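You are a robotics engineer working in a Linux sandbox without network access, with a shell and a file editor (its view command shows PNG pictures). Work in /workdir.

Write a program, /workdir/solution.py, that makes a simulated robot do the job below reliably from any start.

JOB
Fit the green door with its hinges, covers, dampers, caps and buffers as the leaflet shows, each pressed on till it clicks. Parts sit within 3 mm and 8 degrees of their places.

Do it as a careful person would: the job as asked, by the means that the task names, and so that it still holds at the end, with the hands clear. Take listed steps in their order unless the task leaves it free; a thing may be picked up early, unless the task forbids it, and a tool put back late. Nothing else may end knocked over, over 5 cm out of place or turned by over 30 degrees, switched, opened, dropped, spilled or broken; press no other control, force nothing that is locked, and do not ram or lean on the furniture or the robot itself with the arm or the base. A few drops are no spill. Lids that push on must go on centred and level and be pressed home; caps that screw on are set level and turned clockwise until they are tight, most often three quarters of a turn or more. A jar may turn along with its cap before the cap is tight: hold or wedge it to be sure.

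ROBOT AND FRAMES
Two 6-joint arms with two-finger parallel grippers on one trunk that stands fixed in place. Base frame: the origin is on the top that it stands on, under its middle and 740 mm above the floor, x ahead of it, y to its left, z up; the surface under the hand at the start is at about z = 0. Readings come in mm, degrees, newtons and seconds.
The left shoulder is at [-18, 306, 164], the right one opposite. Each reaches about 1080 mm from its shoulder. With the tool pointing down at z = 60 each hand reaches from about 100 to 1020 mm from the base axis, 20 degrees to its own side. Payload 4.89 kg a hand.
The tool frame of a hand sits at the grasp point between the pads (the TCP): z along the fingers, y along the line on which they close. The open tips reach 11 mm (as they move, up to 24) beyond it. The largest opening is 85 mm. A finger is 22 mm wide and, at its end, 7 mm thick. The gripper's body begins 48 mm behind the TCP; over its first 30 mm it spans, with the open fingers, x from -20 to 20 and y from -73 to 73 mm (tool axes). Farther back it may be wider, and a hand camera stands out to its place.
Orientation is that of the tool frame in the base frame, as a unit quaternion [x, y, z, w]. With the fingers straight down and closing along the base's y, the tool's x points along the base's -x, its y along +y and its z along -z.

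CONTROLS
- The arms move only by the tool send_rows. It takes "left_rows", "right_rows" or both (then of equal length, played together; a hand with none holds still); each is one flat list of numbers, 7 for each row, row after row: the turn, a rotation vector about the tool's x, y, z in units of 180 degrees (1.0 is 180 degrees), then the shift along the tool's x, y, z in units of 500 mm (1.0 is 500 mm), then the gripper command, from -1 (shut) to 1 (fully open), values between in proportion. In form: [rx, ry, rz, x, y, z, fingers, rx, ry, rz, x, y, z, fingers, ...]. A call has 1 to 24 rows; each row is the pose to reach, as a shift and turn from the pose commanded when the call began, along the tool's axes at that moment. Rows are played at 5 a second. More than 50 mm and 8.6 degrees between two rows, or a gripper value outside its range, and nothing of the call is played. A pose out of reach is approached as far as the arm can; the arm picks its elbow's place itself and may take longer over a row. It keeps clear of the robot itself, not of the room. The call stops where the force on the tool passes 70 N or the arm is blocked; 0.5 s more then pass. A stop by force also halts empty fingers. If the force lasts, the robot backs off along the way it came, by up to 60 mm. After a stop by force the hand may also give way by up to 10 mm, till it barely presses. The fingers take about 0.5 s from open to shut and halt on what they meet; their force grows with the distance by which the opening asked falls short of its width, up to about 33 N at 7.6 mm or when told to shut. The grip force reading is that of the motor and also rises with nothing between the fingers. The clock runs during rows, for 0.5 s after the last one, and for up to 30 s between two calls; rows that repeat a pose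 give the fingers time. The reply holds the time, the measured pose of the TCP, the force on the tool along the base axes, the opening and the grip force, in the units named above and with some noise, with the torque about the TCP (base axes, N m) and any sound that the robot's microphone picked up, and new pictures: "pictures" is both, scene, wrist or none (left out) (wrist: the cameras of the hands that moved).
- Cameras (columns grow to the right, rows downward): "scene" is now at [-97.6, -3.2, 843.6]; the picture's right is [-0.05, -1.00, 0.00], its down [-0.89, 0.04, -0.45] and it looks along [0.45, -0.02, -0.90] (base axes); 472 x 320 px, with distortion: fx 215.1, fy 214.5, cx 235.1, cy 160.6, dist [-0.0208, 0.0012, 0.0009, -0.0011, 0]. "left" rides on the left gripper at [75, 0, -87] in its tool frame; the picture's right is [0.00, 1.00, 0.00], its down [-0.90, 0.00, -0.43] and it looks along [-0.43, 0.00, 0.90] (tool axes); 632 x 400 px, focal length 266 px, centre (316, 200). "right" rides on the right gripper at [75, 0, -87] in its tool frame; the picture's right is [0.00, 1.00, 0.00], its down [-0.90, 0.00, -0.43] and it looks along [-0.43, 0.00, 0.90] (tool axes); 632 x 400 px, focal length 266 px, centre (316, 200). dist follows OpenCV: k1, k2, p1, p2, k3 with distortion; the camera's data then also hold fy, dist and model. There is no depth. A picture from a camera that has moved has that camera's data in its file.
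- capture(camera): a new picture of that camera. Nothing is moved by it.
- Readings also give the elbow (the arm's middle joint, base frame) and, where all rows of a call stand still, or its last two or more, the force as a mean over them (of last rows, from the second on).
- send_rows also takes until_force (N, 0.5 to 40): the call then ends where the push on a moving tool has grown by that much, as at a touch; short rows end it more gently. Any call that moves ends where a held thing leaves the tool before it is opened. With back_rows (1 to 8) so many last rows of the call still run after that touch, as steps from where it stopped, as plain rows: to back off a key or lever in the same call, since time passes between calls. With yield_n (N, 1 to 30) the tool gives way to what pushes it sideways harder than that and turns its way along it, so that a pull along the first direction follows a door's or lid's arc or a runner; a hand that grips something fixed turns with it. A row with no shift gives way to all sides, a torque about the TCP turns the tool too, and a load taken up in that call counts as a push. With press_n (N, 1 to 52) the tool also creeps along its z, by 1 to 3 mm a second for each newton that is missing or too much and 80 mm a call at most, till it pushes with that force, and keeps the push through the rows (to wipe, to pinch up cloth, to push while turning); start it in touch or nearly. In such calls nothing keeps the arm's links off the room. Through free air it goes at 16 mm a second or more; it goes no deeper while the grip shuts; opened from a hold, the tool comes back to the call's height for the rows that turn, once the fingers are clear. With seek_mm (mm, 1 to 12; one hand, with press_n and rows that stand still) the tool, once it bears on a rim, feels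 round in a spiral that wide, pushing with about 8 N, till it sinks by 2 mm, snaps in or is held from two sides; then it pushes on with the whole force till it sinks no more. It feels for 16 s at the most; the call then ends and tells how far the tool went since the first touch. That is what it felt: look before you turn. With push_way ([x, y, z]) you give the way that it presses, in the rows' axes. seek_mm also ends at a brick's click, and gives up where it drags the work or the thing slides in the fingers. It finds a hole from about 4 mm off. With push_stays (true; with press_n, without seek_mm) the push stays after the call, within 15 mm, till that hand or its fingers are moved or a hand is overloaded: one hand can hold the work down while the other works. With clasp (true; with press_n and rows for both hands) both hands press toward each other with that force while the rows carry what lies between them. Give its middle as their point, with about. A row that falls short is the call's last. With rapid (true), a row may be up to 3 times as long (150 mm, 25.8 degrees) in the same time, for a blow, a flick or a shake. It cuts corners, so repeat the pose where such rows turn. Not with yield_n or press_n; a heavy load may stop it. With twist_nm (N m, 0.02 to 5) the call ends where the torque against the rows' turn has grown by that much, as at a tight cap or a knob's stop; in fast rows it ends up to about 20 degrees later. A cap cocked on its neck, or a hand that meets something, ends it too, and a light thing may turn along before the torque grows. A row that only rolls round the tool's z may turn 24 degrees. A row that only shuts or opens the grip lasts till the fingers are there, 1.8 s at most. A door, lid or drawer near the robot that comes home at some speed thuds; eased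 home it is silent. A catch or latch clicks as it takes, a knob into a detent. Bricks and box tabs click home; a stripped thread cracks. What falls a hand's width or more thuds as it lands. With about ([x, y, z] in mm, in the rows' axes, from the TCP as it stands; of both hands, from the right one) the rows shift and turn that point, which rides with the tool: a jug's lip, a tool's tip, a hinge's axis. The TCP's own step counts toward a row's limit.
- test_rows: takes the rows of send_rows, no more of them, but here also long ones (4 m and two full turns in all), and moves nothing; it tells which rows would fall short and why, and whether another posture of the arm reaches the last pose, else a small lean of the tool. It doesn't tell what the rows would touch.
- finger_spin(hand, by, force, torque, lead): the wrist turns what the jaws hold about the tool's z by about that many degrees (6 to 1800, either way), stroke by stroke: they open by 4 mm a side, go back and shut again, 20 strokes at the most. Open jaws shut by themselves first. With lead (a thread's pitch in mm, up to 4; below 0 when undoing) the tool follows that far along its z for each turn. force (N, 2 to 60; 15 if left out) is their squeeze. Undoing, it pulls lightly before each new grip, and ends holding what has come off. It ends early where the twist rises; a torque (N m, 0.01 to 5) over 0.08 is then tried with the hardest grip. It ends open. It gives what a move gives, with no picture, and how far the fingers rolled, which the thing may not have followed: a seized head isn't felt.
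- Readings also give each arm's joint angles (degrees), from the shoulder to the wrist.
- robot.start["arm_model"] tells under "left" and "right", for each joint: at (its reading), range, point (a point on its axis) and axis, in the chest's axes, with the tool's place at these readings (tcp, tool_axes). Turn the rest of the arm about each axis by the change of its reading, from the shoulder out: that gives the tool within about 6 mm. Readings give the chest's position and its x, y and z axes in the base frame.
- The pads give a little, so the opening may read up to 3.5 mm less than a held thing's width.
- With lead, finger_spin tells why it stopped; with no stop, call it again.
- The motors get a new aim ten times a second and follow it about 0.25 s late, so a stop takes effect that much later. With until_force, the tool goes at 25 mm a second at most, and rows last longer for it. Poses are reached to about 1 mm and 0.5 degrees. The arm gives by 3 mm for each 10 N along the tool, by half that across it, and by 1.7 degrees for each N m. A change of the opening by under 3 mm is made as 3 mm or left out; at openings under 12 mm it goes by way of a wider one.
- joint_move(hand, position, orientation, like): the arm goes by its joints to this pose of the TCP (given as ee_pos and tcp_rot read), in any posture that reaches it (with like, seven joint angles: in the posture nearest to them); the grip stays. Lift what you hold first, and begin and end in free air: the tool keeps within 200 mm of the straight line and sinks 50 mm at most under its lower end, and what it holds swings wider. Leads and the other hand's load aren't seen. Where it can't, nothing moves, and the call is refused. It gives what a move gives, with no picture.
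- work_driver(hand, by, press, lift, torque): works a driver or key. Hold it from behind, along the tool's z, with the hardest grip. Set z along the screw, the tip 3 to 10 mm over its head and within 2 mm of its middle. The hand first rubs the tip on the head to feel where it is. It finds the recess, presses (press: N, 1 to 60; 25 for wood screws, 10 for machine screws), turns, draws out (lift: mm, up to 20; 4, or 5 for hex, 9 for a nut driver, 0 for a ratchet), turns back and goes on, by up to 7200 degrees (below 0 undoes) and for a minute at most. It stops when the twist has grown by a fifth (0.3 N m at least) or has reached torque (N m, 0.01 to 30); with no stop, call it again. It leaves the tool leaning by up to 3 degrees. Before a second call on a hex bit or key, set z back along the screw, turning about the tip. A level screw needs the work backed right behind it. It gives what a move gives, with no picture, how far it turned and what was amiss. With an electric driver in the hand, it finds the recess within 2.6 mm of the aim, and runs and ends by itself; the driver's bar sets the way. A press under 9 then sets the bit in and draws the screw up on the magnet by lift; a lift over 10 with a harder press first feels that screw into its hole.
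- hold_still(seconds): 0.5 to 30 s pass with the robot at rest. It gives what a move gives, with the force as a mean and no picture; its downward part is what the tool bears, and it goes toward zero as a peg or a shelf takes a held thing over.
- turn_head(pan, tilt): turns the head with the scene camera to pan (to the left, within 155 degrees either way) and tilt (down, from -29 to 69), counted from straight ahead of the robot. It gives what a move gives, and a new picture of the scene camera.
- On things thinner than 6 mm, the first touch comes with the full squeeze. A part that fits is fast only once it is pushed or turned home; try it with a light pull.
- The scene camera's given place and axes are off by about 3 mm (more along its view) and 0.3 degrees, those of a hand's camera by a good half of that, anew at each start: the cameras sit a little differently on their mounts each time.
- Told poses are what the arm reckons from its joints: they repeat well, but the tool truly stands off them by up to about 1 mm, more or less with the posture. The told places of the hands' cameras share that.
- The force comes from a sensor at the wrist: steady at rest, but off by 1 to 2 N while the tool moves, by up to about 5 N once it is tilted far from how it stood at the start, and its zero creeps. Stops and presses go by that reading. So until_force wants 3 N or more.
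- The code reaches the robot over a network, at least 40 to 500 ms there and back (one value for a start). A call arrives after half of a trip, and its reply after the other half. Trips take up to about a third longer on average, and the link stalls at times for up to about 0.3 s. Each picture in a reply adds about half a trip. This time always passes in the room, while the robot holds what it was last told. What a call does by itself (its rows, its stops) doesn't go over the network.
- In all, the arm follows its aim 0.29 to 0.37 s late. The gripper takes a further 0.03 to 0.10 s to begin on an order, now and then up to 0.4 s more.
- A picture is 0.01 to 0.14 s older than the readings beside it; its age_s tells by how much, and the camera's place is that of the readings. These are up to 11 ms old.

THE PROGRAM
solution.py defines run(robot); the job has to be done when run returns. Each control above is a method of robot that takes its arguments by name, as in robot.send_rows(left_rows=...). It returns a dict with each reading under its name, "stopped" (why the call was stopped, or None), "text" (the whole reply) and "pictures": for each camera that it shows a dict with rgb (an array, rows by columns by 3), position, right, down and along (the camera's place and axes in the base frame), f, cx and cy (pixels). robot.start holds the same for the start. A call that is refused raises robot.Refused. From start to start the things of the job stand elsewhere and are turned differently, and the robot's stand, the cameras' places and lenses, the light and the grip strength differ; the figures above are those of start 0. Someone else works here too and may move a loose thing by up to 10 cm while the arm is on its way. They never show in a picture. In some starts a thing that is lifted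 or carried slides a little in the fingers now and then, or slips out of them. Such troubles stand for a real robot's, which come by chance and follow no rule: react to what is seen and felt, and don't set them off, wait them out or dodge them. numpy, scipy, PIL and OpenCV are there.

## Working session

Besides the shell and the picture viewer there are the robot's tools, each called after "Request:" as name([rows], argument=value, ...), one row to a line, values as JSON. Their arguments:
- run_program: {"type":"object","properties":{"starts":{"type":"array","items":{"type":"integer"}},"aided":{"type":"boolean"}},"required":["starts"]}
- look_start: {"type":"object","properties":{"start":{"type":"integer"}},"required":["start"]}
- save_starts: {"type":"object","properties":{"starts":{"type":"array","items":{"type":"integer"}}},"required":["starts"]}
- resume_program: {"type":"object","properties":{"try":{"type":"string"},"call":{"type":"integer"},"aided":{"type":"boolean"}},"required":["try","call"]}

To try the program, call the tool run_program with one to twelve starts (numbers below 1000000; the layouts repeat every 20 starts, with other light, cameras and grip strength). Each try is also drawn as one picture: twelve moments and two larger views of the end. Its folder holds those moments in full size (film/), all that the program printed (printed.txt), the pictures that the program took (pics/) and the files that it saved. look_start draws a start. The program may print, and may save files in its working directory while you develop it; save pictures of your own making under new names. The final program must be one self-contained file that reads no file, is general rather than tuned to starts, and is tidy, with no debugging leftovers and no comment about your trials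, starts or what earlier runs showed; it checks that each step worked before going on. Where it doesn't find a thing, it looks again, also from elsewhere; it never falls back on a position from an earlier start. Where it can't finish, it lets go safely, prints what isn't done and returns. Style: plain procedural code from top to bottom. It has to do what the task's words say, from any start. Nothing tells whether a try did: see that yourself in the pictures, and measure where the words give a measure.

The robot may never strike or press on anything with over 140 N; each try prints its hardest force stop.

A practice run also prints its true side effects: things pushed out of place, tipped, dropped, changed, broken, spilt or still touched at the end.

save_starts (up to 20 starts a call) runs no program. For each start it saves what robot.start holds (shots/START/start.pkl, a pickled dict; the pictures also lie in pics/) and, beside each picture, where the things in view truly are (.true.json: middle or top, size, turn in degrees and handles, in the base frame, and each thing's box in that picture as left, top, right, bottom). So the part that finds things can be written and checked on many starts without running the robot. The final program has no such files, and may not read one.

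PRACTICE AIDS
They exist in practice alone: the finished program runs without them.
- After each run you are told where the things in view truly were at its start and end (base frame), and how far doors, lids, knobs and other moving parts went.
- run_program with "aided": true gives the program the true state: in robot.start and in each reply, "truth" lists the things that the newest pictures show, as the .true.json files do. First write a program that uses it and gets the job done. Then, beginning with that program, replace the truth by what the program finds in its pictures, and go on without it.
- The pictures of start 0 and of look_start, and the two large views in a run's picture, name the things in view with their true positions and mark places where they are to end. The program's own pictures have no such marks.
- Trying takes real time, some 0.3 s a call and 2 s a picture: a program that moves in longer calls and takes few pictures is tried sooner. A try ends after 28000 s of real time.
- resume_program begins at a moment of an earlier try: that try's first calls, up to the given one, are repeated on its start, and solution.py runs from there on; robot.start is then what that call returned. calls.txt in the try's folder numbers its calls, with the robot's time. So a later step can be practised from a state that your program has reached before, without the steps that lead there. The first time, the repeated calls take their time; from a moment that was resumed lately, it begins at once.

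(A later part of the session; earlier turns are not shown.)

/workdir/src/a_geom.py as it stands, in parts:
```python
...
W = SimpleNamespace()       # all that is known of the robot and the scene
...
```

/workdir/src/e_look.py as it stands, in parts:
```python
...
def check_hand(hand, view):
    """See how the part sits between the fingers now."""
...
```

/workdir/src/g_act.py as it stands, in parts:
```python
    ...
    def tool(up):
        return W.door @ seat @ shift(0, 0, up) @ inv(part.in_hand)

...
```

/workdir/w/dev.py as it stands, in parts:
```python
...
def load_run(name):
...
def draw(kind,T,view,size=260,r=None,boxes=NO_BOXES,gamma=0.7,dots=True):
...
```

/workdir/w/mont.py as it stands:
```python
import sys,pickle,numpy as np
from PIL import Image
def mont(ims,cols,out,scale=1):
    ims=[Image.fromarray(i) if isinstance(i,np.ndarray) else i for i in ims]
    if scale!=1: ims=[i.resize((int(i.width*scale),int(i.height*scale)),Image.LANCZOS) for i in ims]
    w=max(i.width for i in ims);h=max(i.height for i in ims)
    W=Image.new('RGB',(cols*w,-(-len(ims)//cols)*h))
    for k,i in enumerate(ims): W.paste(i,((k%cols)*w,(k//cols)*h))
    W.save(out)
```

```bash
        if part.kind != "hinge" and part.pose is not None and box_gap(part_boxes([part]), work_boxes()) < 12:
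            put_aside(part, inspect(part), on_door=False)


def attempt(step, *arguments):
    """Try a step; after a setback, say so and take the holding hand off the door."""
    try:
        step(*arguments)
        return True
    except (Setback, W.robot.Refused) as trouble:
        print(f"Setback: {trouble}.")
        with contextlib.suppress(Setback, W.robot.Refused):
            leave_door()
        return False


def fit_parts():
    for kind in KINDS:
        while todo := [part for part in W.parts if part.kind == kind and part.seat is None]:
            part = next((p for p in W.load.values() if p is not None), min(todo, key=lambda p: p.setbacks // 4))
            if part.setbacks > 16:
                return
            if part.kind != kind:
                part.setbacks += not attempt(put_aside, part, None, False)
            elif not attempt(work_on, part):
                part.setbacks += 1


def withdraw(hand):
    """Lay down what the hand still holds and raise it clear of the work."""
    if W.load[hand] is not None:
        put_aside(W.load[hand])
    make_way(hand, (put(W.door, [(x, 0, 0) for x in (-120, 0, 120)]), np.full(3, 150.0)))


def run(robot):
    views = begin(robot)
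    if attempt(take_stock, views) or attempt(take_stock, views):
        attempt(clear_work_room)
        fit_parts()
        for hand in HANDS:
            attempt(withdraw, hand)
    missing = [part.kind for part in W.parts if part.seat is None]
    print("Not fitted: " + ", ".join(missing) + "." if missing else "All parts are fitted.")
''')
sub('src/e_look.py','misses=[], setbacks=0)','misses=[],\n                           presses=0, setbacks=0)')
E
cat > w/hooks.py <<'E'
# ---------------------------------------------------------------- dev hooks
import pickle, time, traceback, base64
DEV = SimpleNamespace(views=[], tag="", log=[], t0=time.time(), calls=0, resume=None)
class Counting:
    def __init__(s, robot): s._r = robot; s.start = robot.start; s.Refused = robot.Refused
    def __getattr__(s, name):
        def call(**k):
            r = getattr(s._r, name)(**k)
            DEV.calls += 1
            st = r.get("stopped")
            if st and "has grown" not in st and "touch" not in st or k.get("seek_mm"):
                print(f"  <c{DEV.calls}> {st} | {r['text'][:260] if k.get('seek_mm') else ''}".replace("\n", " "))
            if r.get("heard") and r["heard"] != "snap": print(f"  <c{DEV.calls}> heard {r['heard']}")
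            DEV.reply = r
            return r
        return call
_take_view = take_view
def take_view(camera):
    view = _take_view(camera)
    d = {k: v for k, v in vars(view).items() if k not in ("image", "rgb")}
    d.update(png=cv2.imencode(".png", view.rgb)[1], tag=DEV.tag, truth=DEV.reply.get("truth"), time=W.reading["time_s"],
             opening=opening(camera) if camera in HANDS else None, state=pickle.dumps(dev_state()))
    view.number = len(DEV.views)
    DEV.views.append(d)
    return view
def dev_state():
    s = {k: v for k, v in vars(W).items() if k not in ("robot", "reading")}
    s["reading"] = {k: v for k, v in W.reading.items() if k not in ("pictures", "text", "truth", "arm_model")}
    return s
def dev_save():
    pickle.dump({"views": DEV.views, "log": DEV.log, "state": dev_state()}, open("dev.pkl", "wb"))
_run, _begin = run, begin
def begin(robot):
    return _begin(robot if isinstance(robot, Counting) else Counting(robot))
def run(robot):
    import builtins, io
    np.set_printoptions(precision=2, suppress=True, linewidth=170)
    log, short = open("log.txt", "w"), []
    def both(*a):
        text = " ".join(map(str, a)); log.write(text + "\n"); log.flush()
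        if not text.startswith(" "): builtins.print(text[:1500])
    globals()["print"] = both
    try:
        if DEV.resume:
            vars(W).update(pickle.loads(base64.b64decode(DEV.resume))); W.robot = Counting(robot); note(robot.start)
            DEV.calls = DEV.first
            (globals().get("experiment") or fit_parts)()
            print("left:", [part.kind for part in W.parts if part.seat is None])
        else:
            (globals().get("experiment") or _run)(robot)
    except Exception:
        print(traceback.format_exc())
    dev_save()
    print("dev: sim", W.reading["time_s"], "real", round(time.time() - DEV.t0), "cpu", round(time.process_time()), "views", len(DEV.views))
def _brief(v):
    if isinstance(v, np.ndarray) and v.shape == (4, 4):
        return f"{v[:3, 3].round(1)}{Rotation.from_matrix(v[:3, :3]).as_euler('ZYX', degrees=True).round(1)}".replace("  ", " ").replace("[ ", "[").replace(" ]", "]")
    if isinstance(v, (float, np.floating)): return f"{v:.2f}"
    if isinstance(v, tuple): return "(" + ", ".join(map(_brief, v)) + ")"
    return str(v) if isinstance(v, (str, bool, int, np.bool_, type(None))) else "."
def trace(name, before=None, after=None):
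    f = globals()[name]
    def g(*a, **k):
        b = before(*a, **k) if before else None
        r = f(*a, **k)
        if after is not False:
            print(f"  [{W.reading['time_s']:.0f} c{DEV.calls} v{len(DEV.views)-1}] {name} {after(r, b, *a, **k) if after else _brief(r)}")
        return r
    globals()[name] = g
def _stop(s): return f"{s.hand[0]} w{s.width:.0f}/{s.gape:.0f} t{angle((s.pose @ s.grasp)[:3, 2], -UP):.0f} at {s.grasp[:3, 3].round(0)} room {s.cost:.0f}" + (f" lift {s.lift:.0f}" if s.lift > .1 else "")
def _plan(r, b, part, goals):
    what = part.kind + (" to seat" if goals and goals[0][1] is not None else " ASIDE")
    if r is None: return f"{what} NONE cpu {time.process_time() - b:.0f}"
    return f"{what} c{r.cost:.0f} {_stop(r.pick)} -> {_stop(r.place)} {r.place.pose[:2, 3].round()}{' HANDOVER' * (r.meeting is not None)} cpu {time.process_time() - b:.0f}"
def _checkpoint(part):
    DEV.tag = part.kind
    DEV.log.append(("state", DEV.calls, pickle.dumps(dev_state())))
    print(f" == {part.kind} c{DEV.calls} t{W.reading['time_s']:.0f} setbacks {part.setbacks}")
    if time.time() - DEV.t0 > 2600: raise RuntimeError("dev time limit")
trace("work_on", _checkpoint, False)
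trace("plan_carry", lambda *a, **k: time.process_time(), _plan)
trace("plan_leave", None, lambda r, b, *a: r and _stop(r))
trace("track_door", lambda *a: W.door, lambda r, b, v, seat=None: f"{r:.2f} d{_brief(inv(b @ (np.eye(4) if seat is None else seat)) @ W.door @ (np.eye(4) if seat is None else seat))}")
trace("check_hand", lambda h, v: W.load[h].in_hand, lambda r, b, h, v: f"{r:.2f} o{opening(h)} d{_brief(inv(b) @ W.load[h].in_hand)}")
trace("inspect", lambda p, *a: p.pose, lambda r, b, p, *a: f"{p.kind} {r[0].camera[0]} {_brief(p.pose)} moved {differs(p.kind, b, p.pose):.1f} m{refit(p, r)[1]:.2f}")
trace("come_down", None, lambda r, b, h, *a: f"{h[0]} short {r:.1f}")
trace("feel_in", lambda h, w: tool_pose(h), lambda r, b, h, w: f"moved {(tool_pose(h) - b)[:3, 3].round(1)}")
trace("press", lambda h, k, z, height: (height(), W.clicks), lambda r, b, h, k, z, height: f"{b[0]:.1f}->{height():.1f} f{(force(h) - z).round(0)} clicks {W.clicks - b[1]}")
trace("close_on", None, lambda r, b, p, pose, stop: f"o{opening(stop.hand)} f{force(stop.hand).round(0)}")
trace("hold_door", None, lambda r, b, *a: f"{W.holder and (put(inv(W.door), put(tool_pose(W.holder), (0, 0, tip_reach(0)))).round(1), force(W.holder).round(0))}".replace("array", ""))
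trace("calibrate", None, lambda r, b, v: f"{r:.2f} door {_brief(W.door)} rise {W.rise[2, 3]:.1f}")
trace("search_door", None, lambda r, b: _brief(W.door))
trace("search_part", None, lambda r, b, p: _brief(p.pose))
trace("take_stock", None, lambda r, b, v: " ".join(f"{p.kind[:3]}{None if p.pose is None else middle_of(p).round()}" for p in W.parts))
trace("confirm", None, lambda r, b, p, seat, c: f"{p.kind} DONE clicked {c}")
E
cat > resume.sh <<'E'
#!/bin/bash
# resume.sh RUN CALL [experiment.py]
cd /workdir
python3 - "$1" "$2" <<'P'
import pickle,sys,base64
d=pickle.load(open(f'runs/{sys.argv[1]}/dev.pkl','rb'))
s=[e for e in d['log'] if e[0]=='state' and e[1]==int(sys.argv[2])][-1]
open('w/resume.py','w').write(f'DEV.resume={base64.b64encode(s[2])!r}\nDEV.first={s[1]}\n')
P
./build.sh dev w/resume.py $3
E
chmod +x resume.sh
cat > w/t9.py <<'E'
exec(open('/workdir/w/dev.py').read())
def brief(s): return f"{s.hand[0]}w{s.width:.0f}t{angle((s.pose@s.grasp)[:3,2],-UP):.0f}"+(f"L{s.lift:.0f}" if s.lift>.1 else "")
def load_state(s):
    load_start(s); st=pickle.load(open(f'/workdir/w/state{s}.pkl','rb')); old=st.pop('parts')
    for k in ('board','door','mount','camera','rise'): setattr(W,k,st[k])
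    for p,o in zip(W.parts,old):
        p.pose=o.pose
        if p.kind=='buffer': p.pose=min((p.pose@turn(Z,a) for a in range(0,180)),key=lambda T:abs(T[2,1]))
if __name__=='__main__' and sys.argv[0].endswith('t9.py'):
  for s in map(int,sys.argv[1:]):
    load_state(s); print('--',s,[p.kind for p in W.parts if p.kind!='hinge' and box_gap(part_boxes([p]),work_boxes())<12])
    for kind in KINDS:
        for p in [p for p in W.parts if p.kind==kind]:
            t=time.time()
            pl=plan_carry(p,seat_goals(kind))
            if pl is None:
                site=make_site(kind,p.pose,scene_boxes(p),PICK_GAPES); n=[len(good_stops([site],h,3)) for h in HANDS]
                t1=time.time()-t
                pl=plan_carry(p,rest_goals(p,p.pose,True))
                print('\n  ',kind,middle_of(p).round(),'NONE',n,round(t1),'aside:',pl and (round(pl.cost),brief(pl.pick),brief(pl.place),pl.place.pose[:3,3].round()),round(time.time()-t))
                seat=free_seats(kind)[0]
            else:
                print(f" {kind[:3]} c{pl.cost:.0f} {brief(pl.pick)}{'>' if pl.meeting is None else '=H='}{brief(pl.place)} {time.time()-t:.0f}s",end=';',flush=True)
                seat=pl.place.seat
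            p.seat=seat; p.pose=W.door@seat
    print()
E
./build.sh dev && (python3 w/t9.py 0 1 2 3 4 > w/o1 2>&1 & python3 w/t9.py 8 10 12 16 17 > w/o2 2>&1; wait; cat w/o1 w/o2)
```

```text
2228 solution.py
-- 0 []
 hin c11 rw16t22>rw16t0 1s; hin c3 rw16t3>rw16t0 0s; cov c10 rw69t11>rw69t0 1s; cov c31 rw69t6>rw69t0 0s; dam c65 lw39t0=H=rw23t0 3s; dam c15 lw39t4>lw39t0 0s; cap c13 lw22t3>lw22t0 1s; cap c19 lw22t1>lw22t0 0s; buf c64 rw8t4=H=lw14t15L3 11s; buf c63 rw8t2=H=lw14t15L3 9s;
-- 1 []
 hin c1 lw16t3>lw16t0 0s; hin c8 rw16t4>rw16t0 0s; cov c24 lw69t15>lw69t0 0s; cov c20 rw69t4>rw69t0 0s; dam c4 lw23t2>lw23t0 0s; dam c7 rw23t1>rw23t0 0s; cap c35 rw22t15>rw22t15 1s; cap c13 lw22t2>lw22t0 0s; buf c63 rw8t3=H=lw14t0L3 5s; buf c54 rw14t58>rw14t30L5 5s;
-- 2 []

   hinge [194. 416.  16.] NONE [0, 0] 0 aside: None 3
 hin c5 rw16t2>rw16t15 0s; cov c13 rw69t11>rw69t0 0s; cov c21 lw69t4>lw69t0 1s; dam c4 lw23t3>lw23t0 0s; dam c4 rw23t5>rw23t0 0s; cap c12 lw22t4>lw22t0 0s; cap c8 rw22t12>rw22t15 0s; buf c56 rw8t2=H=lw14t0L3 10s;
   buffer [381. 431.  15.] NONE [3, 3] 10 aside: (15, 'lw18t4', 'lw18t3', array([321., 463.,  16.])) 11

-- 3 []
 hin c2 rw16t9>rw16t0 0s; hin c4 lw16t9>lw16t15 0s; cov c23 rw69t15>rw69t0 0s; cov c28 lw23t15>lw23t15 0s; dam c4 rw23t2>rw23t0 0s; dam c6 lw23t1>lw23t0 0s; cap c6 lw22t4>lw22t0 0s; cap c7 rw22t2>rw22t0 0s;
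   buffer [ 417. -170.   19.] NONE [0, 0] 1 aside: None 2
 buf c62 lw8t3=H=rw14t0L3 2s;
-- 4 []
 hin c17 lw16t8>lw16t2 1s; hin c9 rw16t4>rw16t2 0s; cov c23 rw69t8>rw69t2 1s; cov c34 lw23t5>lw23t2 0s; dam c8 rw23t3>rw23t2 0s; dam c19 lw23t13>lw23t13 0s; cap c6 rw22t0>rw22t2 0s; cap c18 rw22t3>rw22t2 0s; buf c63 rw8t2=H=lw14t2L3 8s;
   buffer [524. 446.   6.] NONE [1, 0] 3 aside: (50, 'lw18t3', 'lw18t3', array([322., 343.,  16.])) 4

-- 8 []
 hin c3 lw16t16>lw16t0 1s; hin c0 rw16t2>rw16t0 0s; cov c65 rw23t27>rw23t30 1s; cov c16 rw69t4>rw69t0 0s; dam c11 lw23t13>lw23t15 1s; dam c44 lw23t45>lw23t45 0s; cap c32 rw22t14>rw22t15 1s; cap c12 rw22t8>rw22t0 0s;
   buffer [158. 208.   9.] NONE [1, 3] 4 aside: None 6
 buf c23 rw14t6>rw14t60L3 0s;
-- 10 []
 hin c9 lw16t6>lw16t13 0s; hin c4 rw16t0>rw16t2 0s; cov c33 lw69t11>lw69t2 0s; cov c20 rw69t4>rw69t2 0s; dam c4 rw23t3>rw23t2 0s; dam c59 lw39t3=H=rw23t2 1s; cap c13 lw22t3>lw22t2 1s; cap c17 rw22t15>rw22t13 0s; buf c66 rw8t1=H=lw14t2L3 7s;
   buffer [ 422. -348.   17.] NONE [2, 3] 4 aside: None 6

-- 12 []
 hin c9 lw16t2>lw16t15 1s; hin c10 rw16t9>rw16t15 0s; cov c19 rw69t5>rw69t0 0s; cov c28 rw23t12>rw23t0 1s; dam c9 lw23t2>lw23t0 0s; dam c8 rw23t4>rw23t0 0s;
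   cap [356. 412.  15.] NONE [3, 3] 7 aside: (17, 'lw22t7', 'lw22t0', array([310., 305.,  15.])) 7

   cap [ 230. -300.   17.] NONE [3, 3] 4 aside: (19, 'rw30t14', 'rw30t0', array([ 309., -275.,   16.])) 4
 buf c72 rw8t2=H=lw14t0L3 14s; buf c65 lw8t8=H=rw14t0L3 14s;
-- 16 ['damper']
 hin c20 lw16t33>lw16t32 0s; hin c26 rw16t3>rw16t17 1s; cov c42 lw23t13>lw23t15 0s; cov c45 rw69t6>rw69t2 0s; dam c29 rw39t0>rw39t2 0s; dam c22 lw23t4>lw23t2 1s;
   cap [365. 501.  11.] NONE [3, 0] 2 aside: (31, 'lw30t5', 'lw30t30', array([309., 456.,  16.])) 2
 cap c33 lw22t25>lw22t2 0s; buf c66 lw8t3=H=rw14t2L3 8s; buf c66 rw8t10=H=lw14t2L3 5s;
-- 17 []
 hin c22 rw16t32>rw16t2 1s; hin c12 rw16t2>rw16t13 1s; cov c21 rw69t3>rw69t2 1s; cov c37 rw23t12>rw23t15 1s; dam c13 rw23t1>rw23t2 1s; dam c19 rw23t2>rw23t2 2s; cap c43 lw22t29>lw22t2 1s; cap c7 rw22t1>rw22t2 0s; buf c72 rw8t3=H=lw14t17L3 9s; buf c76 lw8t0=H=rw14t2L3 6s;
```

Request:
run_program(starts=[0,1])

```text
start 0: the program ran to its end; ended at 1234 s after 630 calls; force stops 0; side effects: none; picture: runs/011_start0/film.png
truly, at the start (base frame, mm): green cupboard door middle [329.0, -35.0, 25.0], turned 91.0 degrees; cup hinge middle [187.0, 265.0, 17.0], turned 67.0 degrees; cup hinge middle [489.0, -292.0, 26.0], turned 91.0 degrees; cup cover middle [273.0, 358.0, 13.0], turned -137.0 degrees; cup cover middle [315.0, -402.0, 12.0], turned 145.0 degrees; hinge damper middle [375.0, 283.0, 20.0], turned -178.0 degrees; hinge damper middle [188.0, -291.0, 12.0], turned -28.0 degrees; arm cap middle [475.0, 324.0, 15.0], turned -91.0 degrees; arm cap middle [228.0, -370.0, 15.0], turned 169.0 degrees; door buffer middle [478.0, -394.0, 16.0], turned 90.0 degrees; leaflet middle [625.0, -10.0, 133.0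], turned -90.0 degrees; hinge parts board middle [365.0, -10.0, 13.0], turned -90.0 degrees; new rubber mount middle [293.0, -695.0, 28.0], turned -90.0 degrees; new rubber mount middle [248.0, -695.0, 28.0], turned -90.0 degrees; new rubber mount middle [203.0, -695.0, 28.0], turned -90.0 degrees; cracked rubber mount middle [293.0, -655.0, 28.0], turned -90.0 degrees
truly, at the end (base frame, mm): green cupboard door middle [330.0, -36.0, 25.0], turned 91.0 degrees; cup cover middle [263.0, 78.0, 39.0], turned -89.0 degrees; hinge damper middle [226.0, 77.0, 58.0], turned 91.0 degrees; arm cap middle [189.0, 77.0, 53.0], turned 91.0 degrees; door buffer middle [174.0, 315.0, 7.0], turned 23.0 degrees; hinge parts board middle [366.0, -10.0, 13.0], turned -90.0 degrees; leaflet middle [625.0, -10.0, 133.0], turned -90.0 degrees
Setback: the right arm did not get where it was sent: None.
Setback: the right arm did not get where it was sent: None.
Setback: the right arm did not get where it was sent: None.
Setback: the right arm did not get where it was sent: None.
Setback: the hinge or the door has shifted.
Setback: a hinge is not where it was thought to be.
Setback: row 1 steps farther than a row can; nothing moved.
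Setback: the right arm did not get where it was sent: None.
Setback: the right arm did not get where it was sent: None.
Setback: the right arm did not get where it was sent: None.
Setback: the right arm did not get where it was sent: stopped in row 16 (left hand): the arm was blocked (arm near the other arm); the commanded pose is now the measured one.
Setback: the right arm did not get where it was sent: None.
Setback: the right arm did not get where it was sent: None.
Setback: the right arm did not get where it was sent: None.
Setback: the right arm did not get where it was sent: None.
Setback: the right arm did not get where it was sent: None.
Setback: the right arm did not get where it was sent: None.
Setback: the right arm did not get where it was sent: None.
Setback: the right arm did not get where it was sent: None.
Setback: the right arm did not get where it was sent: None.
Setback: the right arm did not get where it was sent: None.
Setback: the right arm did not get where it was sent: None.
Setback: the right arm did not get where it was sent: None.
Setback: the right arm did not get where it was sent: None.
Setback: the right arm did not get where it was sent: None.
Setback: the right arm did not get where it was sent: None.
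Setback: the right arm did not get where it was sent: None.
Not fitted: buffer.
dev: sim 1233.6 real 1979 cpu 245 views 144

start 1: the program ran to its end; ended at 967 s after 480 calls; force stops 0; side effects: none; picture: runs/011_start1/film.png
truly, at the start (base frame, mm): green cupboard door middle [256.0, 58.0, 25.0], turned -53.0 degrees; cup hinge middle [428.0, 342.0, 26.0], turned 25.0 degrees; cup hinge middle [421.0, -220.0, 26.0], turned 87.0 degrees; cup cover middle [262.0, 431.0, 12.0], turned 46.0 degrees; cup cover middle [161.0, -274.0, 11.0], turned 60.0 degrees; hinge damper middle [443.0, 438.0, 20.0], turned 134.0 degrees; hinge damper middle [198.0, -180.0, 20.0], turned 13.0 degrees; arm cap middle [184.0, 409.0, 15.0], turned 130.0 degrees; arm cap middle [245.0, -335.0, 15.0], turned 46.0 degrees; leaflet middle [575.0, 40.0, 133.0], turned -90.0 degrees; hinge parts board middle [315.0, 40.0, 13.0], turned -90.0 degrees; cracked rubber mount middle [243.0, -605.0, 28.0], turned -90.0 degrees; new rubber mount middle [243.0, -645.0, 28.0], turned -90.0 degrees; pad plate middle [345.0, -675.0, 5.0], turned -90.0 degrees; leaflet middle [509.0, -800.0, 133.0], turned -90.0 degrees; spares block middle [175.0, -625.0, 8.0], turned -90.0 degrees
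truly, at the end (base frame, mm): green cupboard door middle [257.0, 58.0, 25.0], turned -53.0 degrees; cup hinge middle [272.0, 213.0, 41.0], turned -53.0 degrees; cup hinge middle [410.0, 29.0, 41.0], turned -53.0 degrees; cup cover middle [239.0, 189.0, 39.0], turned -53.0 degrees; cup cover middle [161.0, -274.0, 11.0], turned 59.0 degrees; hinge damper middle [199.0, -180.0, 20.0], turned 13.0 degrees; arm cap middle [245.0, -335.0, 15.0], turned 46.0 degrees; door buffer middle [196.0, -273.0, 16.0], turned -41.0 degrees; hinge parts board middle [315.0, 40.0, 13.0], turned -90.0 degrees
Setback: the hinge or the door has shifted.
Setback: the fingers met something on the way to the cover.
Setback: the fingers met something on the way to the cover.
Setback: the fingers met something on the way to the cover.
Setback: the fingers met something on the way to the cover.
Setback: the fingers met something on the way to the cover.
Setback: the fingers met something on the way to the cover.
Setback: the cover is no longer as it was seen.
Setback: the fingers met something on the way to the cover.
Setback: the fingers met something on the way to the cover.
Setback: the fingers met something on the way to the cover.
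Setback: the fingers met something on the way to the cover.
Setback: the fingers met something on the way to the cover.
Setback: the fingers met something on the way to the cover.
Setback: the fingers met something on the way to the cover.
Setback: the fingers met something on the way to the cover.
Setback: the fingers met something on the way to the cover.
Setback: the fingers met something on the way to the cover.
Not fitted: cover, damper, damper, cap, cap, buffer, buffer.
dev: sim 966.7 real 1243 cpu 52 views 129
```

```bash
cd /workdir && head -150 runs/011_start0/log.txt | cut -c1-190
```

```text
  [55 c40 v19] calibrate 0.63 door [329.4 -35.5 34.1][90.5 0.  0.] rise 1.5
  [55 c40 v19] take_stock hin[187. 265.  16.] hin[ 489. -294.   26.] cov[ 315. -403.   13.] cov[273. 358.  12.] dam[375. 282.  20.] dam[ 187. -292.   11.] cap[ 228. -371.   15.] cap[475. 324
 == hinge c40 t55 setbacks 0
  [92 c44 v21] inspect hinge l [216.6 252.2 22.][154.  20.5 -9.3] moved 1.0 m0.43
  [92 c44 v21] plan_carry hinge to seat c11 r w16/36 t10 at [27.  0. 30.] room 0 -> r w16/28 t15 at [27.  0. 30.] room 0 [ 258. -151.] cpu 1
Setback: the right arm did not get where it was sent: None.
 == hinge c46 t101 setbacks 1
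  [109 c51 v23] inspect hinge l [216.6 252.2 21.7][153.9 20.4 -9.5] moved 0.4 m0.46
  [109 c51 v23] plan_carry hinge to seat c11 r w16/36 t11 at [27.  0. 30.] room 0 -> r w16/28 t15 at [27.  0. 30.] room 0 [ 258. -151.] cpu 0
Setback: the right arm did not get where it was sent: None.
 == hinge c53 t117 setbacks 2
  [125 c58 v25] inspect hinge l [216.4 252.3 21.7][153.9 20.6 -9.4] moved 0.4 m0.45
  [125 c58 v25] plan_carry hinge to seat c11 r w16/36 t11 at [27.  0. 30.] room 0 -> r w16/28 t15 at [27.  0. 30.] room 0 [ 258. -151.] cpu 0
Setback: the right arm did not get where it was sent: None.
 == hinge c60 t135 setbacks 3
  [143 c65 v27] inspect hinge l [216.6 252.2 21.8][154.  20.3 -9.4] moved 0.5 m0.46
  [143 c65 v27] plan_carry hinge to seat c11 r w16/36 t22 at [31.  0. 29.] room 0 -> r w16/28 t0 at [31.  0. 29.] room 0 [ 258. -151.] cpu 0
Setback: the right arm did not get where it was sent: None.
 == hinge c67 t152 setbacks 0
  [160 c71 v29] inspect hinge r [521.9 -292.9  22.1][-178.7  3.7  -0.6] moved 1.3 m0.51
  [160 c71 v29] plan_carry hinge to seat c1 r w16/36 t4 at [31.  0. 32.] room 0 -> r w16/28 t0 at [31.  0. 32.] room 0 [ 258. -151.] cpu 0
  [175 c79 v30] come_down r short 0.1
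  [177 c80 v30] close_on o15.9 f[1. 1. 0.]
  [182 c84 v31] check_hand 0.37 o15.9 d[-6.1 0.5 -6.][0. 0.9 0.]
  [182 c84 v31] track_door 0.60 d[-0.2 0.1 -0.][0.1 0. 0.]
Setback: the hinge or the door has shifted.
 == hinge c84 t182 setbacks 1
  [182 c85 v32] check_hand 0.43 o15.9 d[-2.3 0.1 -2.][-0.  0.4 0.]
  [182 c85 v32] plan_leave r w17/29 t1 at [39. -1. 41.] room 0
  [184 c87 v33] check_hand 0.43 o15.9 d[0.1 0. -0.][0. 0. -0.]
  [184 c87 v33] track_door 0.66 d[-0. -0. -0.][-0. 0. 0.]
  [184 c87 v33] hold_door None
  [187 c91 v35] check_hand 0.44 o15.9 d[0.1 -0.2 -0.1][-0. -0. 0.]
  [187 c91 v35] track_door 0.57 d[-0.1 0.1 -0.][-0. -0. 0.]
  <c96> stopped in row 8 (right hand): the force on the tool changed by as much as was asked; the commanded pose now lies on the row's line, as far along as the tool got | 
  [194 c96 v35] come_down r short 4.3
  [198 c99 v35] hold_door None
  [206 c104 v35] come_down r short -0.3
  [217 c112 v35] press -2.3->-2.8 f[-9. -5. 36.] clicks 0
Setback: a hinge is not where it was thought to be.
 == hinge c119 t224 setbacks 2
  [243 c128 v42] search_part [225.6 -152.3  41.6][-177.4  35.3  1.3]
  [252 c132 v44] inspect hinge r [225.4 -152.3  41.7][-178.2  36.5  -0.] moved 1.9 m0.44
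  [252 c132 v44] plan_carry hinge to seat c9 r w16/36 t6 at [24.  0. 28.] room 0 -> r w16/28 t30 at [24.  0. 28.] room 0 [ 258. -152.] cpu 0
  [267 c139 v45] come_down r short 0.6
  [268 c140 v45] close_on o15.9 f[-1.  1.  1.]
  [273 c144 v46] check_hand 0.42 o15.9 d[0.3 0.5 -0.8][0. -1.5 -0.]
  [273 c144 v46] track_door 0.54 d[0.  0.7 -0.][0. 0. -0.]
  [273 c144 v46] hold_door None
  [275 c148 v48] check_hand 0.43 o15.9 d[0.  0.4 -0.2][-0. -0.4 -0.]
  [275 c148 v48] track_door 0.66 d[-0.3 0.1 -0.][0. 0. -0.]
  <c153> stopped in row 9 (right hand): the force on the tool changed by as much as was asked; the commanded pose now lies on the row's line, as far along as the tool got | 
  [283 c153 v48] come_down r short 2.0
  [288 c156 v48] hold_door None
  <c161> stopped in row 6 (right hand): the force on the tool changed by as much as was asked; the commanded pose now lies on the row's line, as far along as the tool got | 
  [295 c161 v48] come_down r short 3.0
  [302 c165 v48] press 1.0->-0.8 f[-5. -3. 21.] clicks 1
  [304 c168 v49] confirm hinge DONE clicked True
 == hinge c168 t304 setbacks 4
  [309 c172 v51] inspect hinge l [216.5 252.4 21.8][153.8 19.9 -9.6] moved 0.7 m0.47
  [309 c172 v51] plan_carry hinge to seat c12 l w16/36 t13 at [27.  0. 22.] room 0 -> l w16/28 t30 at [27.  0. 22.] room 0 [255.  78.] cpu 0
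  [324 c179 v52] come_down l short 0.2
  [325 c180 v52] close_on o15.9 f[-1. -1.  2.]
  [330 c184 v53] check_hand 0.44 o15.9 d[-1.1 0.3 -1.9][0. -1.5 -0.]
  [330 c184 v53] track_door 0.63 d[0.1 -0.6 0.][-0.1 0.  0.]
  [330 c184 v53] hold_door None
  [333 c188 v55] check_hand 0.43 o15.9 d[0.2 -0.  0.][0. -0.1 0.]
  [333 c188 v55] track_door 0.60 d[0.2 -0.4 0.][-0. -0. 0.]
  <c193> stopped in row 9 (left hand): the force on the tool changed by as much as was asked; the commanded pose now lies on the row's line, as far along as the tool got | 
  [341 c193 v55] come_down l short 2.0
  [346 c196 v55] hold_door None
  <c201> stopped in row 6 (left hand): the force on the tool changed by as much as was asked; the commanded pose now lies on the row's line, as far along as the tool got | 
  [353 c201 v55] come_down l short 2.6
  [358 c205 v55] press 0.6->-0.6 f[-5.  1. 21.] clicks 1
  [361 c208 v56] confirm hinge DONE clicked True
 == cover c208 t361 setbacks 0
  [366 c212 v58] inspect cover r [315.1 -403.3  12.][54.7 -8.4 2.6] moved 2.6 m0.74
  [366 c212 v58] plan_carry cover to seat c15 r w23/43 t9 at [  0. -21.  22.] room 1 -> r w23/35 t0 at [  0. -21.  22.] room 0 [ 266. -151.] cpu 1
  [381 c219 v59] come_down r short 0.2
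  [383 c220 v59] close_on o23.2 f[1. 0. 1.]
  [390 c224 v60] check_hand 0.66 o23.2 d[0.1 -0.2 -0.5][-0. -0.  1.7]
  [390 c224 v60] track_door 0.50 d[-0.3 -0.2 -0.][0.2 -0. -0.]
  [390 c224 v60] hold_door None
  [393 c228 v62] check_hand 0.76 o22.9 d[0.5 0.9 -0.4][-0. 0. -1.]
  [393 c228 v62] track_door 0.57 d[0.4 0.1 0.][-0. 0. -0.]
  [398 c231 v62] come_down r short 0.3
  [401 c233 v62] press 0.4->-1.6 f[-4.  3. 12.] clicks 1
  [406 c237 v63] confirm cover DONE clicked True
 == cover c237 t406 setbacks 0
  [411 c241 v65] inspect cover l [273.1 358.4 13.2][133.3  5.7  0.3] moved 6.2 m0.70
  [411 c241 v65] plan_carry cover to seat c20 r w69/85 t6 at [-0.  0. 15.] room 3 -> r w69/81 t0 at [-0.  0. 15.] room 0 [264.  78.] cpu 0
  [424 c247 v67] inspect cover r [273.3 357.9 11.9][133.4 -5.9 -0.] moved 4.0 m0.66
  [434 c254 v68] come_down r short 0.1
  [436 c255 v68] close_on o68.7 f[2. 0. 3.]
  [443 c259 v69] check_hand 0.47 o68.7 d[-0.3 0.1 -0.][-0. -1.6 0.]
  [443 c259 v69] track_door 0.52 d[0.1 -0.2 0.][0.3 0. 0.]
  [443 c259 v69] hold_door None
  [446 c263 v71] check_hand 0.47 o68.7 d[-0.2 0.1 -0.2][-0. -0.3 0.]
  [446 c263 v71] track_door 0.54 d[-0.1 0.  0.][-0.1 -0.  0.]
  <c268> stopped in row 8 (right hand): the force on the tool changed by as much as was asked; the commanded pose now lies on the row's line, as far along as the tool got | 
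  [453 c268 v71] come_down r short 5.3
  [462 c274 v71] press 4.3->-2.0 f[-1. -2. 16.] clicks 1
  [469 c280 v72] confirm cover DONE clicked True
 == damper c280 t469 setbacks 0
  [475 c284 v74] inspect damper l [375.3 277.4 19.2][-87.5 -1.2  0.6] moved 2.1 m0.63
  [475 c284 v74] plan_carry damper to seat c15 l w39/59 t1 at [-6.  0. 24.] room 0 -> l w39/51 t0 at [-6.  0. 24.] room 0 [221.  77.] cpu 1
  [484 c288 v75] come_down l short -0.2
  [486 c289 v75] close_on o39.1 f[-0. -0.  0.]
  [496 c294 v76] check_hand 0.64 o39.1 d[-0.  0. -0.1][-0. -0. -0.2]
  [496 c294 v76] track_door 0.61 d[0.7 0.5 -0.][0. 0. 0.]
  <c301> stopped in row 7 (right hand): the force on the tool changed by as much as was asked; the commanded pose now lies on the row's line, as far along as the tool got | 
  [511 c301 v76] come_down r short 3.8
  [513 c302 v76] hold_door (([-120.2,   19.8,   -0.3]), ([-3., -2., 16.]))
  [516 c306 v78] check_hand 0.63 o39.1 d[0.3 0.1 -0.1][0.  0. -0.4]
  [516 c306 v78] track_door 0.60 d[-0.1 0.1 -0.][0.1 0. 0.]
  <c311> stopped in row 9 (left hand): the force on the tool changed by as much as was asked; the commanded pose now lies on the row's line, as far along as the tool got | 
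  [524 c311 v78] come_down l short 1.9
  [529 c315 v78] press 0.9->-0.5 f[-3.  4. 17.] clicks 1
  [538 c322 v79] confirm damper DONE clicked True
 == damper c322 t538 setbacks 0
  [543 c326 v81] inspect damper r [185. -297.1  11.6][-116.2  0.8  90.3] moved 1.4 m0.61
  [543 c326 v81] plan_carry damper to seat c65 l w39/59 t1 at [-6. 19.  4.] room 0 -> r w23/35 t0 at [-0.  0. 19.] room 0 [ 224. -152.] HANDOVER cpu 2
  [558 c331 v83] inspect damper l [185.5 -295.6  11.4][-116.3  0.7  90.3] moved 1.7 m0.60
  [570 c338 v84] come_down l short 0.2
  [572 c339 v84] close_on o39.1 f[-0.  0.  0.]
  [578 c343 v85] check_hand 0.66 o39.1 d[0.6 -0.3 0.][0. 0. 0.3]
  [593 c351 v86] come_down r short -0.1
  [594 c352 v86] close_on o23.2 f[0. 2. 3.]
  [607 c357 v87] check_hand 0.64 o23.2 d[-0.1 1. -0.4][-0.  0.6 -0.]
  [607 c357 v87] track_door 0.57 d[-1. -0.3 -0.][-0.2 -0. -0.]
  <c363> stopped in row 7 (left hand): the force on the tool changed by as much as was asked; the commanded pose now lies on the row's line, as far along as the tool got | 
  [617 c363 v87] come_down l short 3.4
  [619 c364 v87] hold_door (([160.6,  20.2,  -0.7]), ([-4.,  3., 18.]))
  [621 c368 v89] check_hand 0.64 o23.2 d[0. -0.1 -0.3][0.  0.7 -0.]
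  [621 c368 v89] track_door 0.59 d[-0.5 0.1 -0.][0.1 -0. -0.]
  <c373> stopped in row 6 (right hand): the force on the tool changed by as much as was asked; the commanded pose now lies on the row's line, as far along as the tool got | 
  [628 c373 v89] come_down r short 8.6
  <c374> stopped in row 3 (right hand): it sank and bears again, or is held from two sides; the commanded pose is now the measured one | time_s: 635.3 left_ee_pos: [307.1, 123.1, 57.7] left_
  [635 c374 v89] feel_in moved [ 0.2 -1.6 -7.1]
  [640 c377 v89] press 0.5->-1.0 f[-4. -2. 15.] clicks 1
  [650 c385 v90] confirm damper DONE clicked True
 == cap c385 t650 setbacks 0
Setback: row 1 steps farther than a row can; nothing moved.
 == cap c388 t658 setbacks 1
Setback: the right arm did not get where it was sent: None.
 == cap c389 t660 setbacks 2
Setback: the right arm did not get where it was sent: None.
 == cap c390 t660 setbacks 3
Setback: the right arm did not get where it was sent: None.
 == cap c391 t662 setbacks 0
```

```bash
cd /workdir && sed -n 1,75p runs/011_start1/log.txt | cut -c1-190
```

```text
  [78 c42 v19] calibrate 0.69 door [255.9 57.6 34.6][-53.1 -0.1 -0.1] rise 1.2
  [78 c42 v19] take_stock hin[428. 341.  25.] hin[ 420. -221.   25.] cov[ 161. -274.   11.] cov[262. 431.  11.] dam[443. 437.  19.] dam[ 198. -181.   20.] cap[184. 408.  15.] cap[ 244. -336.
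 == hinge c42 t78 setbacks 0
  [99 c46 v21] inspect hinge l [442.5 311.6 21.1][115.  3.1  0.2] moved 1.1 m0.58
  [99 c46 v21] plan_carry hinge to seat c1 l w16/36 t3 at [31.  0. 33.] room 0 -> l w16/28 t0 at [31.  0. 33.] room 0 [245. 193.] cpu 1
  [112 c53 v22] come_down l short -0.5
  [114 c54 v22] close_on o16.0 f[-0.  0.  0.]
  [120 c58 v23] check_hand 0.40 o16.0 d[-4.6 -1.1 -5.1][-0.  0.8 0.]
  [120 c58 v23] track_door 0.71 d[0.3 -0.1 0.][-0. -0. -0.]
Setback: the hinge or the door has shifted.
 == hinge c58 t120 setbacks 1
  [120 c59 v24] check_hand 0.42 o16.0 d[2.5 0. 2.][0. 1.3 0.]
  [120 c59 v24] plan_leave l w17/29 t2 at [32.  1. 37.] room 0
  [123 c61 v25] check_hand 0.42 o16.0 d[-0.2 -0.1 0.3][0. 0.2 0.]
  [123 c61 v25] track_door 0.70 d[0.2 -0.2 0.][-0. -0. -0.]
  [123 c61 v25] hold_door None
  [127 c65 v27] check_hand 0.47 o16.0 d[1.7 1.1 0.9][0. -0.6 -0.]
  [127 c65 v27] track_door 0.65 d[0.2 0.5 0.][0.1 0. -0.]
  <c70> stopped in row 6 (left hand): the force on the tool changed by as much as was asked; the commanded pose now lies on the row's line, as far along as the tool got | 
  [136 c70 v27] come_down l short 7.3
  <c71> stopped in row 3 (left hand): it sank and bears again, or is held from two sides; the commanded pose is now the measured one | time_s: 139.3 left_ee_pos: [269.5, 211.5, 67.1] left_tc
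  [139 c71 v27] feel_in moved [  0.7   0.1 -10. ]
  [144 c74 v27] hold_door None
  <c79> stopped in row 5 (left hand): the force on the tool changed by as much as was asked; the commanded pose now lies on the row's line, as far along as the tool got | 
  [153 c79 v27] come_down l short 4.6
  [158 c82 v27] press 0.6->-1.0 f[-4.  2. 18.] clicks 1
  [161 c85 v28] confirm hinge DONE clicked True
 == hinge c85 t161 setbacks 0
  [169 c89 v30] inspect hinge r [453.2 -222.2  21.8][177.1  4.  -0.5] moved 0.7 m0.58
  [169 c89 v30] plan_carry hinge to seat c8 r w16/36 t4 at [31.  0. 33.] room 0 -> r w16/28 t0 at [31.  0. 33.] room 0 [383.   9.] cpu 0
  [179 c94 v31] come_down r short -0.3
  [180 c95 v31] close_on o16.0 f[0. 1. 1.]
  [189 c99 v32] check_hand 0.40 o16.0 d[-0.2 -0.1 -0.9][-0. -0.6 0.]
  [189 c99 v32] track_door 0.77 d[-0.9 -0.1 0.][-0.1 0.  0.]
  <c105> stopped in row 6 (left hand): the force on the tool changed by as much as was asked; the commanded pose now lies on the row's line, as far along as the tool got | 
  [201 c105 v32] come_down l short 3.2
  [203 c106 v32] hold_door (([-120.5,   20.1,   -0.8]), ([-4.,  3., 16.]))
  [207 c110 v34] check_hand 0.52 o16.0 d[-0.4 0.3 -0.2][0. -0. -0.]
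  [207 c110 v34] track_door 0.59 d[-0.1 0.  0.][-0.1 -0.  0.]
  <c114> stopped in row 9 (right hand): the force on the tool changed by as much as was asked; the commanded pose now lies on the row's line, as far along as the tool got | 
  [215 c114 v34] come_down r short 4.3
  <c122> stopped in row 8 (right hand): the force on the tool changed by as much as was asked; the commanded pose now lies on the row's line, as far along as the tool got | 
  [229 c122 v34] come_down r short 2.3
  [237 c127 v34] press 0.2->-1.4 f[-5. -5. 21.] clicks 1
  [244 c132 v35] confirm hinge DONE clicked True
 == cover c132 t244 setbacks 0
  [251 c136 v37] inspect cover r [160.3 -273.8  9.8][147.9 13.6 -7.3] moved 2.9 m0.72
  [251 c136 v37] plan_carry cover to seat c22 l w69/85 t15 at [-3.  0. 15.] room 3 -> l w69/81 t0 at [-3.  0. 15.] room 0 [238. 189.] cpu 1
  [266 c141 v39] inspect cover l [161.5 -274.2  10.6][147.3 15.4 -7.6] moved 2.0 m0.75
  [280 c148 v40] come_down l short 31.0
Setback: the fingers met something on the way to the cover.
 == cover c149 t281 setbacks 1
  [291 c154 v42] inspect cover r [161. -274.  11.2][147.2 15.3 -8.3] moved 1.2 m0.71
  [291 c154 v42] plan_carry cover to seat c21 l w69/85 t17 at [-3.  0. 15.] room 0 -> l w69/81 t0 at [-3.  0. 15.] room 0 [238. 189.] cpu 0
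  [303 c159 v44] inspect cover l [161.3 -274.4  11.1][146.4 14.2 -9.6] moved 1.2 m0.74
  [314 c166 v45] come_down l short 33.3
Setback: the fingers met something on the way to the cover.
 == cover c167 t316 setbacks 2
  [326 c172 v47] inspect cover r [160.8 -274.2  10.6][147.3 14.8 -8.1] moved 1.7 m0.75
  [326 c172 v47] plan_carry cover to seat c23 l w69/85 t17 at [-3.  0. 15.] room 2 -> l w69/81 t0 at [-3.  0. 15.] room 0 [238. 189.] cpu 0
  [338 c177 v49] inspect cover l [161.3 -274.6  11.1][146.4 14.4 -9.9] moved 1.9 m0.71
  [352 c184 v50] come_down l short 33.9
Setback: the fingers met something on the way to the cover.
 == cover c185 t354 setbacks 3
  [363 c190 v52] inspect cover r [160.7 -274.3  10.7][147.3 14.9 -8.4] moved 1.6 m0.75
  [363 c190 v52] plan_carry cover to seat c26 l w69/85 t17 at [-0.  0. 16.] room 2 -> l w69/81 t0 at [-0.  0. 16.] room 0 [238. 189.] cpu 0
  [375 c195 v54] inspect cover l [161.4 -274.2  11.][147.7 13.5 -7.6] moved 1.3 m0.82
  [395 c204 v55] come_down l short 29.8
Setback: the fingers met something on the way to the cover.
 == cover c205 t397 setbacks 0
  [407 c210 v57] inspect cover l [262.1 430.8 11.3][136.  2.6  3.6] moved 3.0 m0.73
  [407 c210 v57] plan_carry cover to seat c21 r w69/85 t4 at [-0.  0. 15.] room 0 -> r w69/81 t0 at [-0.  0. 15.] room 0 [238. 189.] cpu 0
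  [431 c217 v59] inspect cover r [261.3 431.4 11.7][136.1  5.5  3.2] moved 1.7 m0.73
  [446 c224 v60] come_down r short 0.1
  [448 c225 v60] close_on o69.2 f[ 0. -1.  3.]
```

```bash
cd /workdir && sed -n '151,$p' runs/011_start0/log.txt | grep -v "changed by as much" | cut -c1-190 | head -120
```

```text
  [668 c395 v93] inspect cap l [476. 324.  15.2][178.8 -0.2 -0.4] moved 3.1 m0.87
  [668 c395 v93] plan_carry cap to seat c3 l w22/42 t0 at [-0.  0. 20.] room 0 -> l w22/34 t0 at [-0.  0. 20.] room 0 [187.  77.] cpu 1
  [680 c402 v94] come_down l short -0.1
  [682 c403 v94] close_on o22.9 f[ 0. -0.  0.]
  [691 c408 v95] check_hand 0.59 o22.9 d[0. 0.3 0.1][-0. -0.1 -0.]
  [691 c408 v95] track_door 0.64 d[0.2 -0.4 -0.][-0.1 0. -0.]
  [701 c414 v95] come_down r short 3.6
  [703 c415 v95] hold_door (([-120.2,   20.5,   -0.5]), ([-3., -2., 15.]))
  [705 c419 v97] check_hand 0.59 o22.9 d[-0.1 0.2 0.][-0. -0.1 -0.]
  [705 c419 v97] track_door 0.54 d[0.2 0. -0.][-0. 0. -0.]
  [713 c424 v97] come_down l short 1.9
  [717 c427 v97] press 0.9->-0.6 f[1. 1. 6.] clicks 1
  [725 c434 v98] confirm cap DONE clicked True
 == cap c434 t725 setbacks 4
  [731 c438 v100] inspect cap r [228.6 -370.9  15.][78.5 0.1 -0.1] moved 1.4 m0.76
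  [731 c438 v100] plan_carry cap to seat c21 l w22/42 t0 at [-0.  0. 20.] room 0 -> l w22/34 t0 at [-0.  0. 20.] room 0 [ 191. -153.] cpu 0
  [746 c444 v102] inspect cap l [229.3 -369.5  15.1][-101.5  0.5  1.1] moved 1.7 m0.61
  [763 c452 v103] come_down l short 0.4
  [765 c453 v103] close_on o22.3 f[-0.  0. -0.]
  [771 c457 v104] check_hand 0.73 o22.3 d[0.6 -0.6 0.4][0. 0.7 0.]
  [771 c457 v104] track_door 0.59 d[-0.4 0.2 -0.][0.1 -0.  0.]
  [790 c464 v104] come_down r short 3.7
  [792 c465 v104] hold_door (([-60.7, -79.9,  -0.3]), ([-3., -2., 14.]))
  [794 c469 v106] check_hand 0.69 o22.3 d[-0.1 -0.3 -0.1][-0.  0.1 0.]
  [794 c469 v106] track_door 0.60 d[0.3 -0. -0.][-0. -0. -0.]
  [802 c474 v106] come_down l short 4.1
  [809 c479 v106] press 3.1->-0.0 f[4. 4. 9.] clicks 1
  [819 c487 v107] confirm cap DONE clicked True
 == buffer c487 t819 setbacks 0
  [826 c491 v109] inspect buffer l [174.4 314.3  7.5][-89.1 -88.3 15.1] moved 1.6 m0.62
  [826 c491 v109] plan_carry buffer to seat c63 r w8/28 t2 at [ 20.   0. -13.] room 0 -> l w14/26 t15 at [-5.  0. 25.] room 0 lift 3 [401. 123.] HANDOVER cpu 13
  [856 c497 v111] inspect buffer r [173.9 314.4  7.5][102.2 89.4 -1.2] moved 0.9 m0.58
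  <c498> stopped in row 16 (left hand): the arm was blocked (arm near the other arm); the commanded pose is now the measured one | 
Setback: the right arm did not get where it was sent: stopped in row 16 (left hand): the arm was blocked (arm near the other arm); the commanded pose is now the measured one.
 == buffer c498 t860 setbacks 1
  [869 c503 v113] inspect buffer l [173.7 314.8  6.6][105.  86.7  1.4] moved 1.4 m0.57
  [869 c503 v113] plan_carry buffer to seat c65 r w8/28 t3 at [-21.   0. -14.] room 0 -> l w14/26 t0 at [-0.  0. 24.] room 0 lift 3 [401. 123.] HANDOVER cpu 11
Setback: the right arm did not get where it was sent: None.
 == buffer c508 t894 setbacks 2
Setback: the right arm did not get where it was sent: None.
 == buffer c509 t895 setbacks 3
Setback: the right arm did not get where it was sent: None.
 == buffer c510 t896 setbacks 0
  [912 c515 v116] inspect buffer r [478.7 -394.3  15.9][-14.  86.2 -178.] moved 28.5 m0.60
  [912 c515 v116] plan_carry buffer to seat c50 r w8/28 t4 at [-20.   0. -15.] room 0 -> l w14/26 t0 at [-0.  0. 24.] room 0 lift 3 [401. 123.] HANDOVER cpu 11
  [933 c522 v117] come_down r short 0.5
  [934 c523 v117] close_on o7.5 f[0. 0. 1.]
  [941 c527 v118] check_hand 0.50 o7.5 d[-0.2 0.3 -0.3][0. -0.1 -0.]
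  [949 c532 v119] come_down l short 0.3
  [950 c533 v119] close_on o12.8 f[-0.  1. -1.]
  [957 c537 v120] check_hand 0.45 o13.3 d[0.1 0.2 -0.1][0. 0.2 0.]
  [957 c537 v120] track_door 0.57 d[-0.7 0.6 0.][-0.1 0.  0.]
  [957 c537 v120] hold_door None
  [960 c541 v122] check_hand 0.45 o13.3 d[0.1 -0.1 -0.1][-0.  0.2 -0.]
  [960 c541 v122] track_door 0.51 d[-0.  2.1 0.][0.2 0. -0.]
  [967 c546 v122] come_down l short 5.7
  <c547> stopped in row 3 (left hand): it sank and bears again, or is held from two sides; the commanded pose is now the measured one | time_s: 972.0 left_ee_pos: [399.0, 123.7, 59.5] left_t
  [972 c547 v122] feel_in moved [-1.6  0.1 -7.4]
  [977 c550 v122] hold_door None
  [981 c552 v122] come_down l short 2.8
  [986 c556 v122] press 0.8->-0.3 f[-2.  1. 10.] clicks 1
  [989 c559 v123] confirm buffer DONE clicked True
 == buffer c559 t989 setbacks 4
  [994 c563 v125] inspect buffer l [173.9 315.2  7.3][-82.7 -85.8  5.7] moved 1.1 m0.56
  [994 c563 v125] plan_carry buffer to seat c72 r w8/28 t4 at [ 21.   0. -13.] room 0 -> l w14/26 t15 at [-5.  0. 25.] room 0 lift 3 [ 406. -192.] HANDOVER cpu 10
Setback: the right arm did not get where it was sent: None.
 == buffer c568 t1016 setbacks 5
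Setback: the right arm did not get where it was sent: None.
 == buffer c569 t1018 setbacks 6
  [1028 c574 v128] inspect buffer l [173.8 314.9  6.7][-82.2 -85.5  6.3] moved 0.8 m0.56
  [1028 c574 v128] plan_carry buffer to seat c74 r w8/28 t4 at [ 22.   0. -14.] room 0 -> l w14/26 t15 at [-4.  0. 25.] room 0 lift 3 [ 406. -192.] HANDOVER cpu 11
Setback: the right arm did not get where it was sent: None.
 == buffer c578 t1050 setbacks 7
  [1063 c584 v131] inspect buffer l [173.7 315.  6.8][97.9 85.2 -5.1] moved 0.3 m0.61
  [1063 c584 v131] plan_carry buffer to seat c75 r w8/28 t5 at [-22.   0. -15.] room 0 -> l w14/26 t15 at [ 0.  0. 25.] room 0 lift 3 [ 406. -192.] HANDOVER cpu 11
Setback: the right arm did not get where it was sent: None.
 == buffer c588 t1088 setbacks 8
Setback: the right arm did not get where it was sent: None.
 == buffer c589 t1089 setbacks 9
Setback: the right arm did not get where it was sent: None.
 == buffer c590 t1090 setbacks 10
  [1101 c595 v134] inspect buffer l [174. 315.1  7.1][-75.1 -84.6 -2.3] moved 0.6 m0.56
  [1101 c595 v134] plan_carry buffer to seat c77 r w8/28 t5 at [ 23.   0. -13.] room 0 -> l w14/26 t15 at [-5.  0. 25.] room 0 lift 3 [ 406. -192.] HANDOVER cpu 11
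Setback: the right arm did not get where it was sent: None.
 == buffer c597 t1121 setbacks 11
  [1129 c602 v136] inspect buffer l [174.1 315.1  7.][-74.5 -85.6 -2.3] moved 0.4 m0.60
  [1129 c602 v136] plan_carry buffer to seat c74 r w8/28 t4 at [ 21.   0. -14.] room 1 -> l w14/26 t15 at [-4.  0. 25.] room 0 lift 3 [ 406. -192.] HANDOVER cpu 10
Setback: the right arm did not get where it was sent: None.
 == buffer c604 t1150 setbacks 12
Setback: the right arm did not get where it was sent: None.
 == buffer c605 t1151 setbacks 13
  [1166 c611 v138] inspect buffer l [173.9 315.  7.][97.8 85. -5.6] moved 0.3 m0.59
  [1166 c611 v138] plan_carry buffer to seat c73 r w8/28 t5 at [-22.   0. -15.] room 0 -> l w14/26 t15 at [ 0.  0. 25.] room 0 lift 3 [ 406. -192.] HANDOVER cpu 10
  [1189 c616 v140] inspect buffer r [173.9 315.  7.3][-76.1 83.9 178.] moved 2.2 m0.59
Setback: the right arm did not get where it was sent: None.
 == buffer c617 t1191 setbacks 14
  [1201 c622 v142] inspect buffer l [173.9 315.1  7.][-77.6 -86.3  1.4] moved 2.0 m0.57
  [1201 c622 v142] plan_carry buffer to seat c73 r w8/28 t4 at [ 21.   0. -13.] room 0 -> l w14/26 t15 at [-5.  0. 25.] room 0 lift 3 [ 406. -192.] HANDOVER cpu 10
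Setback: the right arm did not get where it was sent: None.
 == buffer c627 t1229 setbacks 15
Setback: the right arm did not get where it was sent: None.
 == buffer c628 t1232 setbacks 16
Setback: the right arm did not get where it was sent: None.
Not fitted: buffer.
dev: sim 1233.6 real 1979 cpu 245 views 144
```

```bash
cd /workdir && cat >> w/dev.py <<'E'
def at_view(v):
    vars(W).update(pickle.loads(v.state))
E
cat > w/u1.py <<'E'
exec(open('/workdir/w/dev.py').read())
ims=[]
for run,ks in (('011_start0',(31,53)),('011_start1',(23,32))):
    vs,log=load_run(run)
    for k in ks:
        v=vs[k]; at_view(v); p=W.load[v.camera]; T=v.tool@p.in_hand
        a=SimpleNamespace(**{**vars(v),'boxes':v.bare})
        ims.append(draw('hinge',T,a,400,r=110)); check_hand(v.camera,v); ims.append(draw('hinge',v.tool@p.in_hand,a,400,r=110))
mont(ims,4,'w/a.png',0.9)
E
python3 w/u1.py
```

```text
(no output)
```

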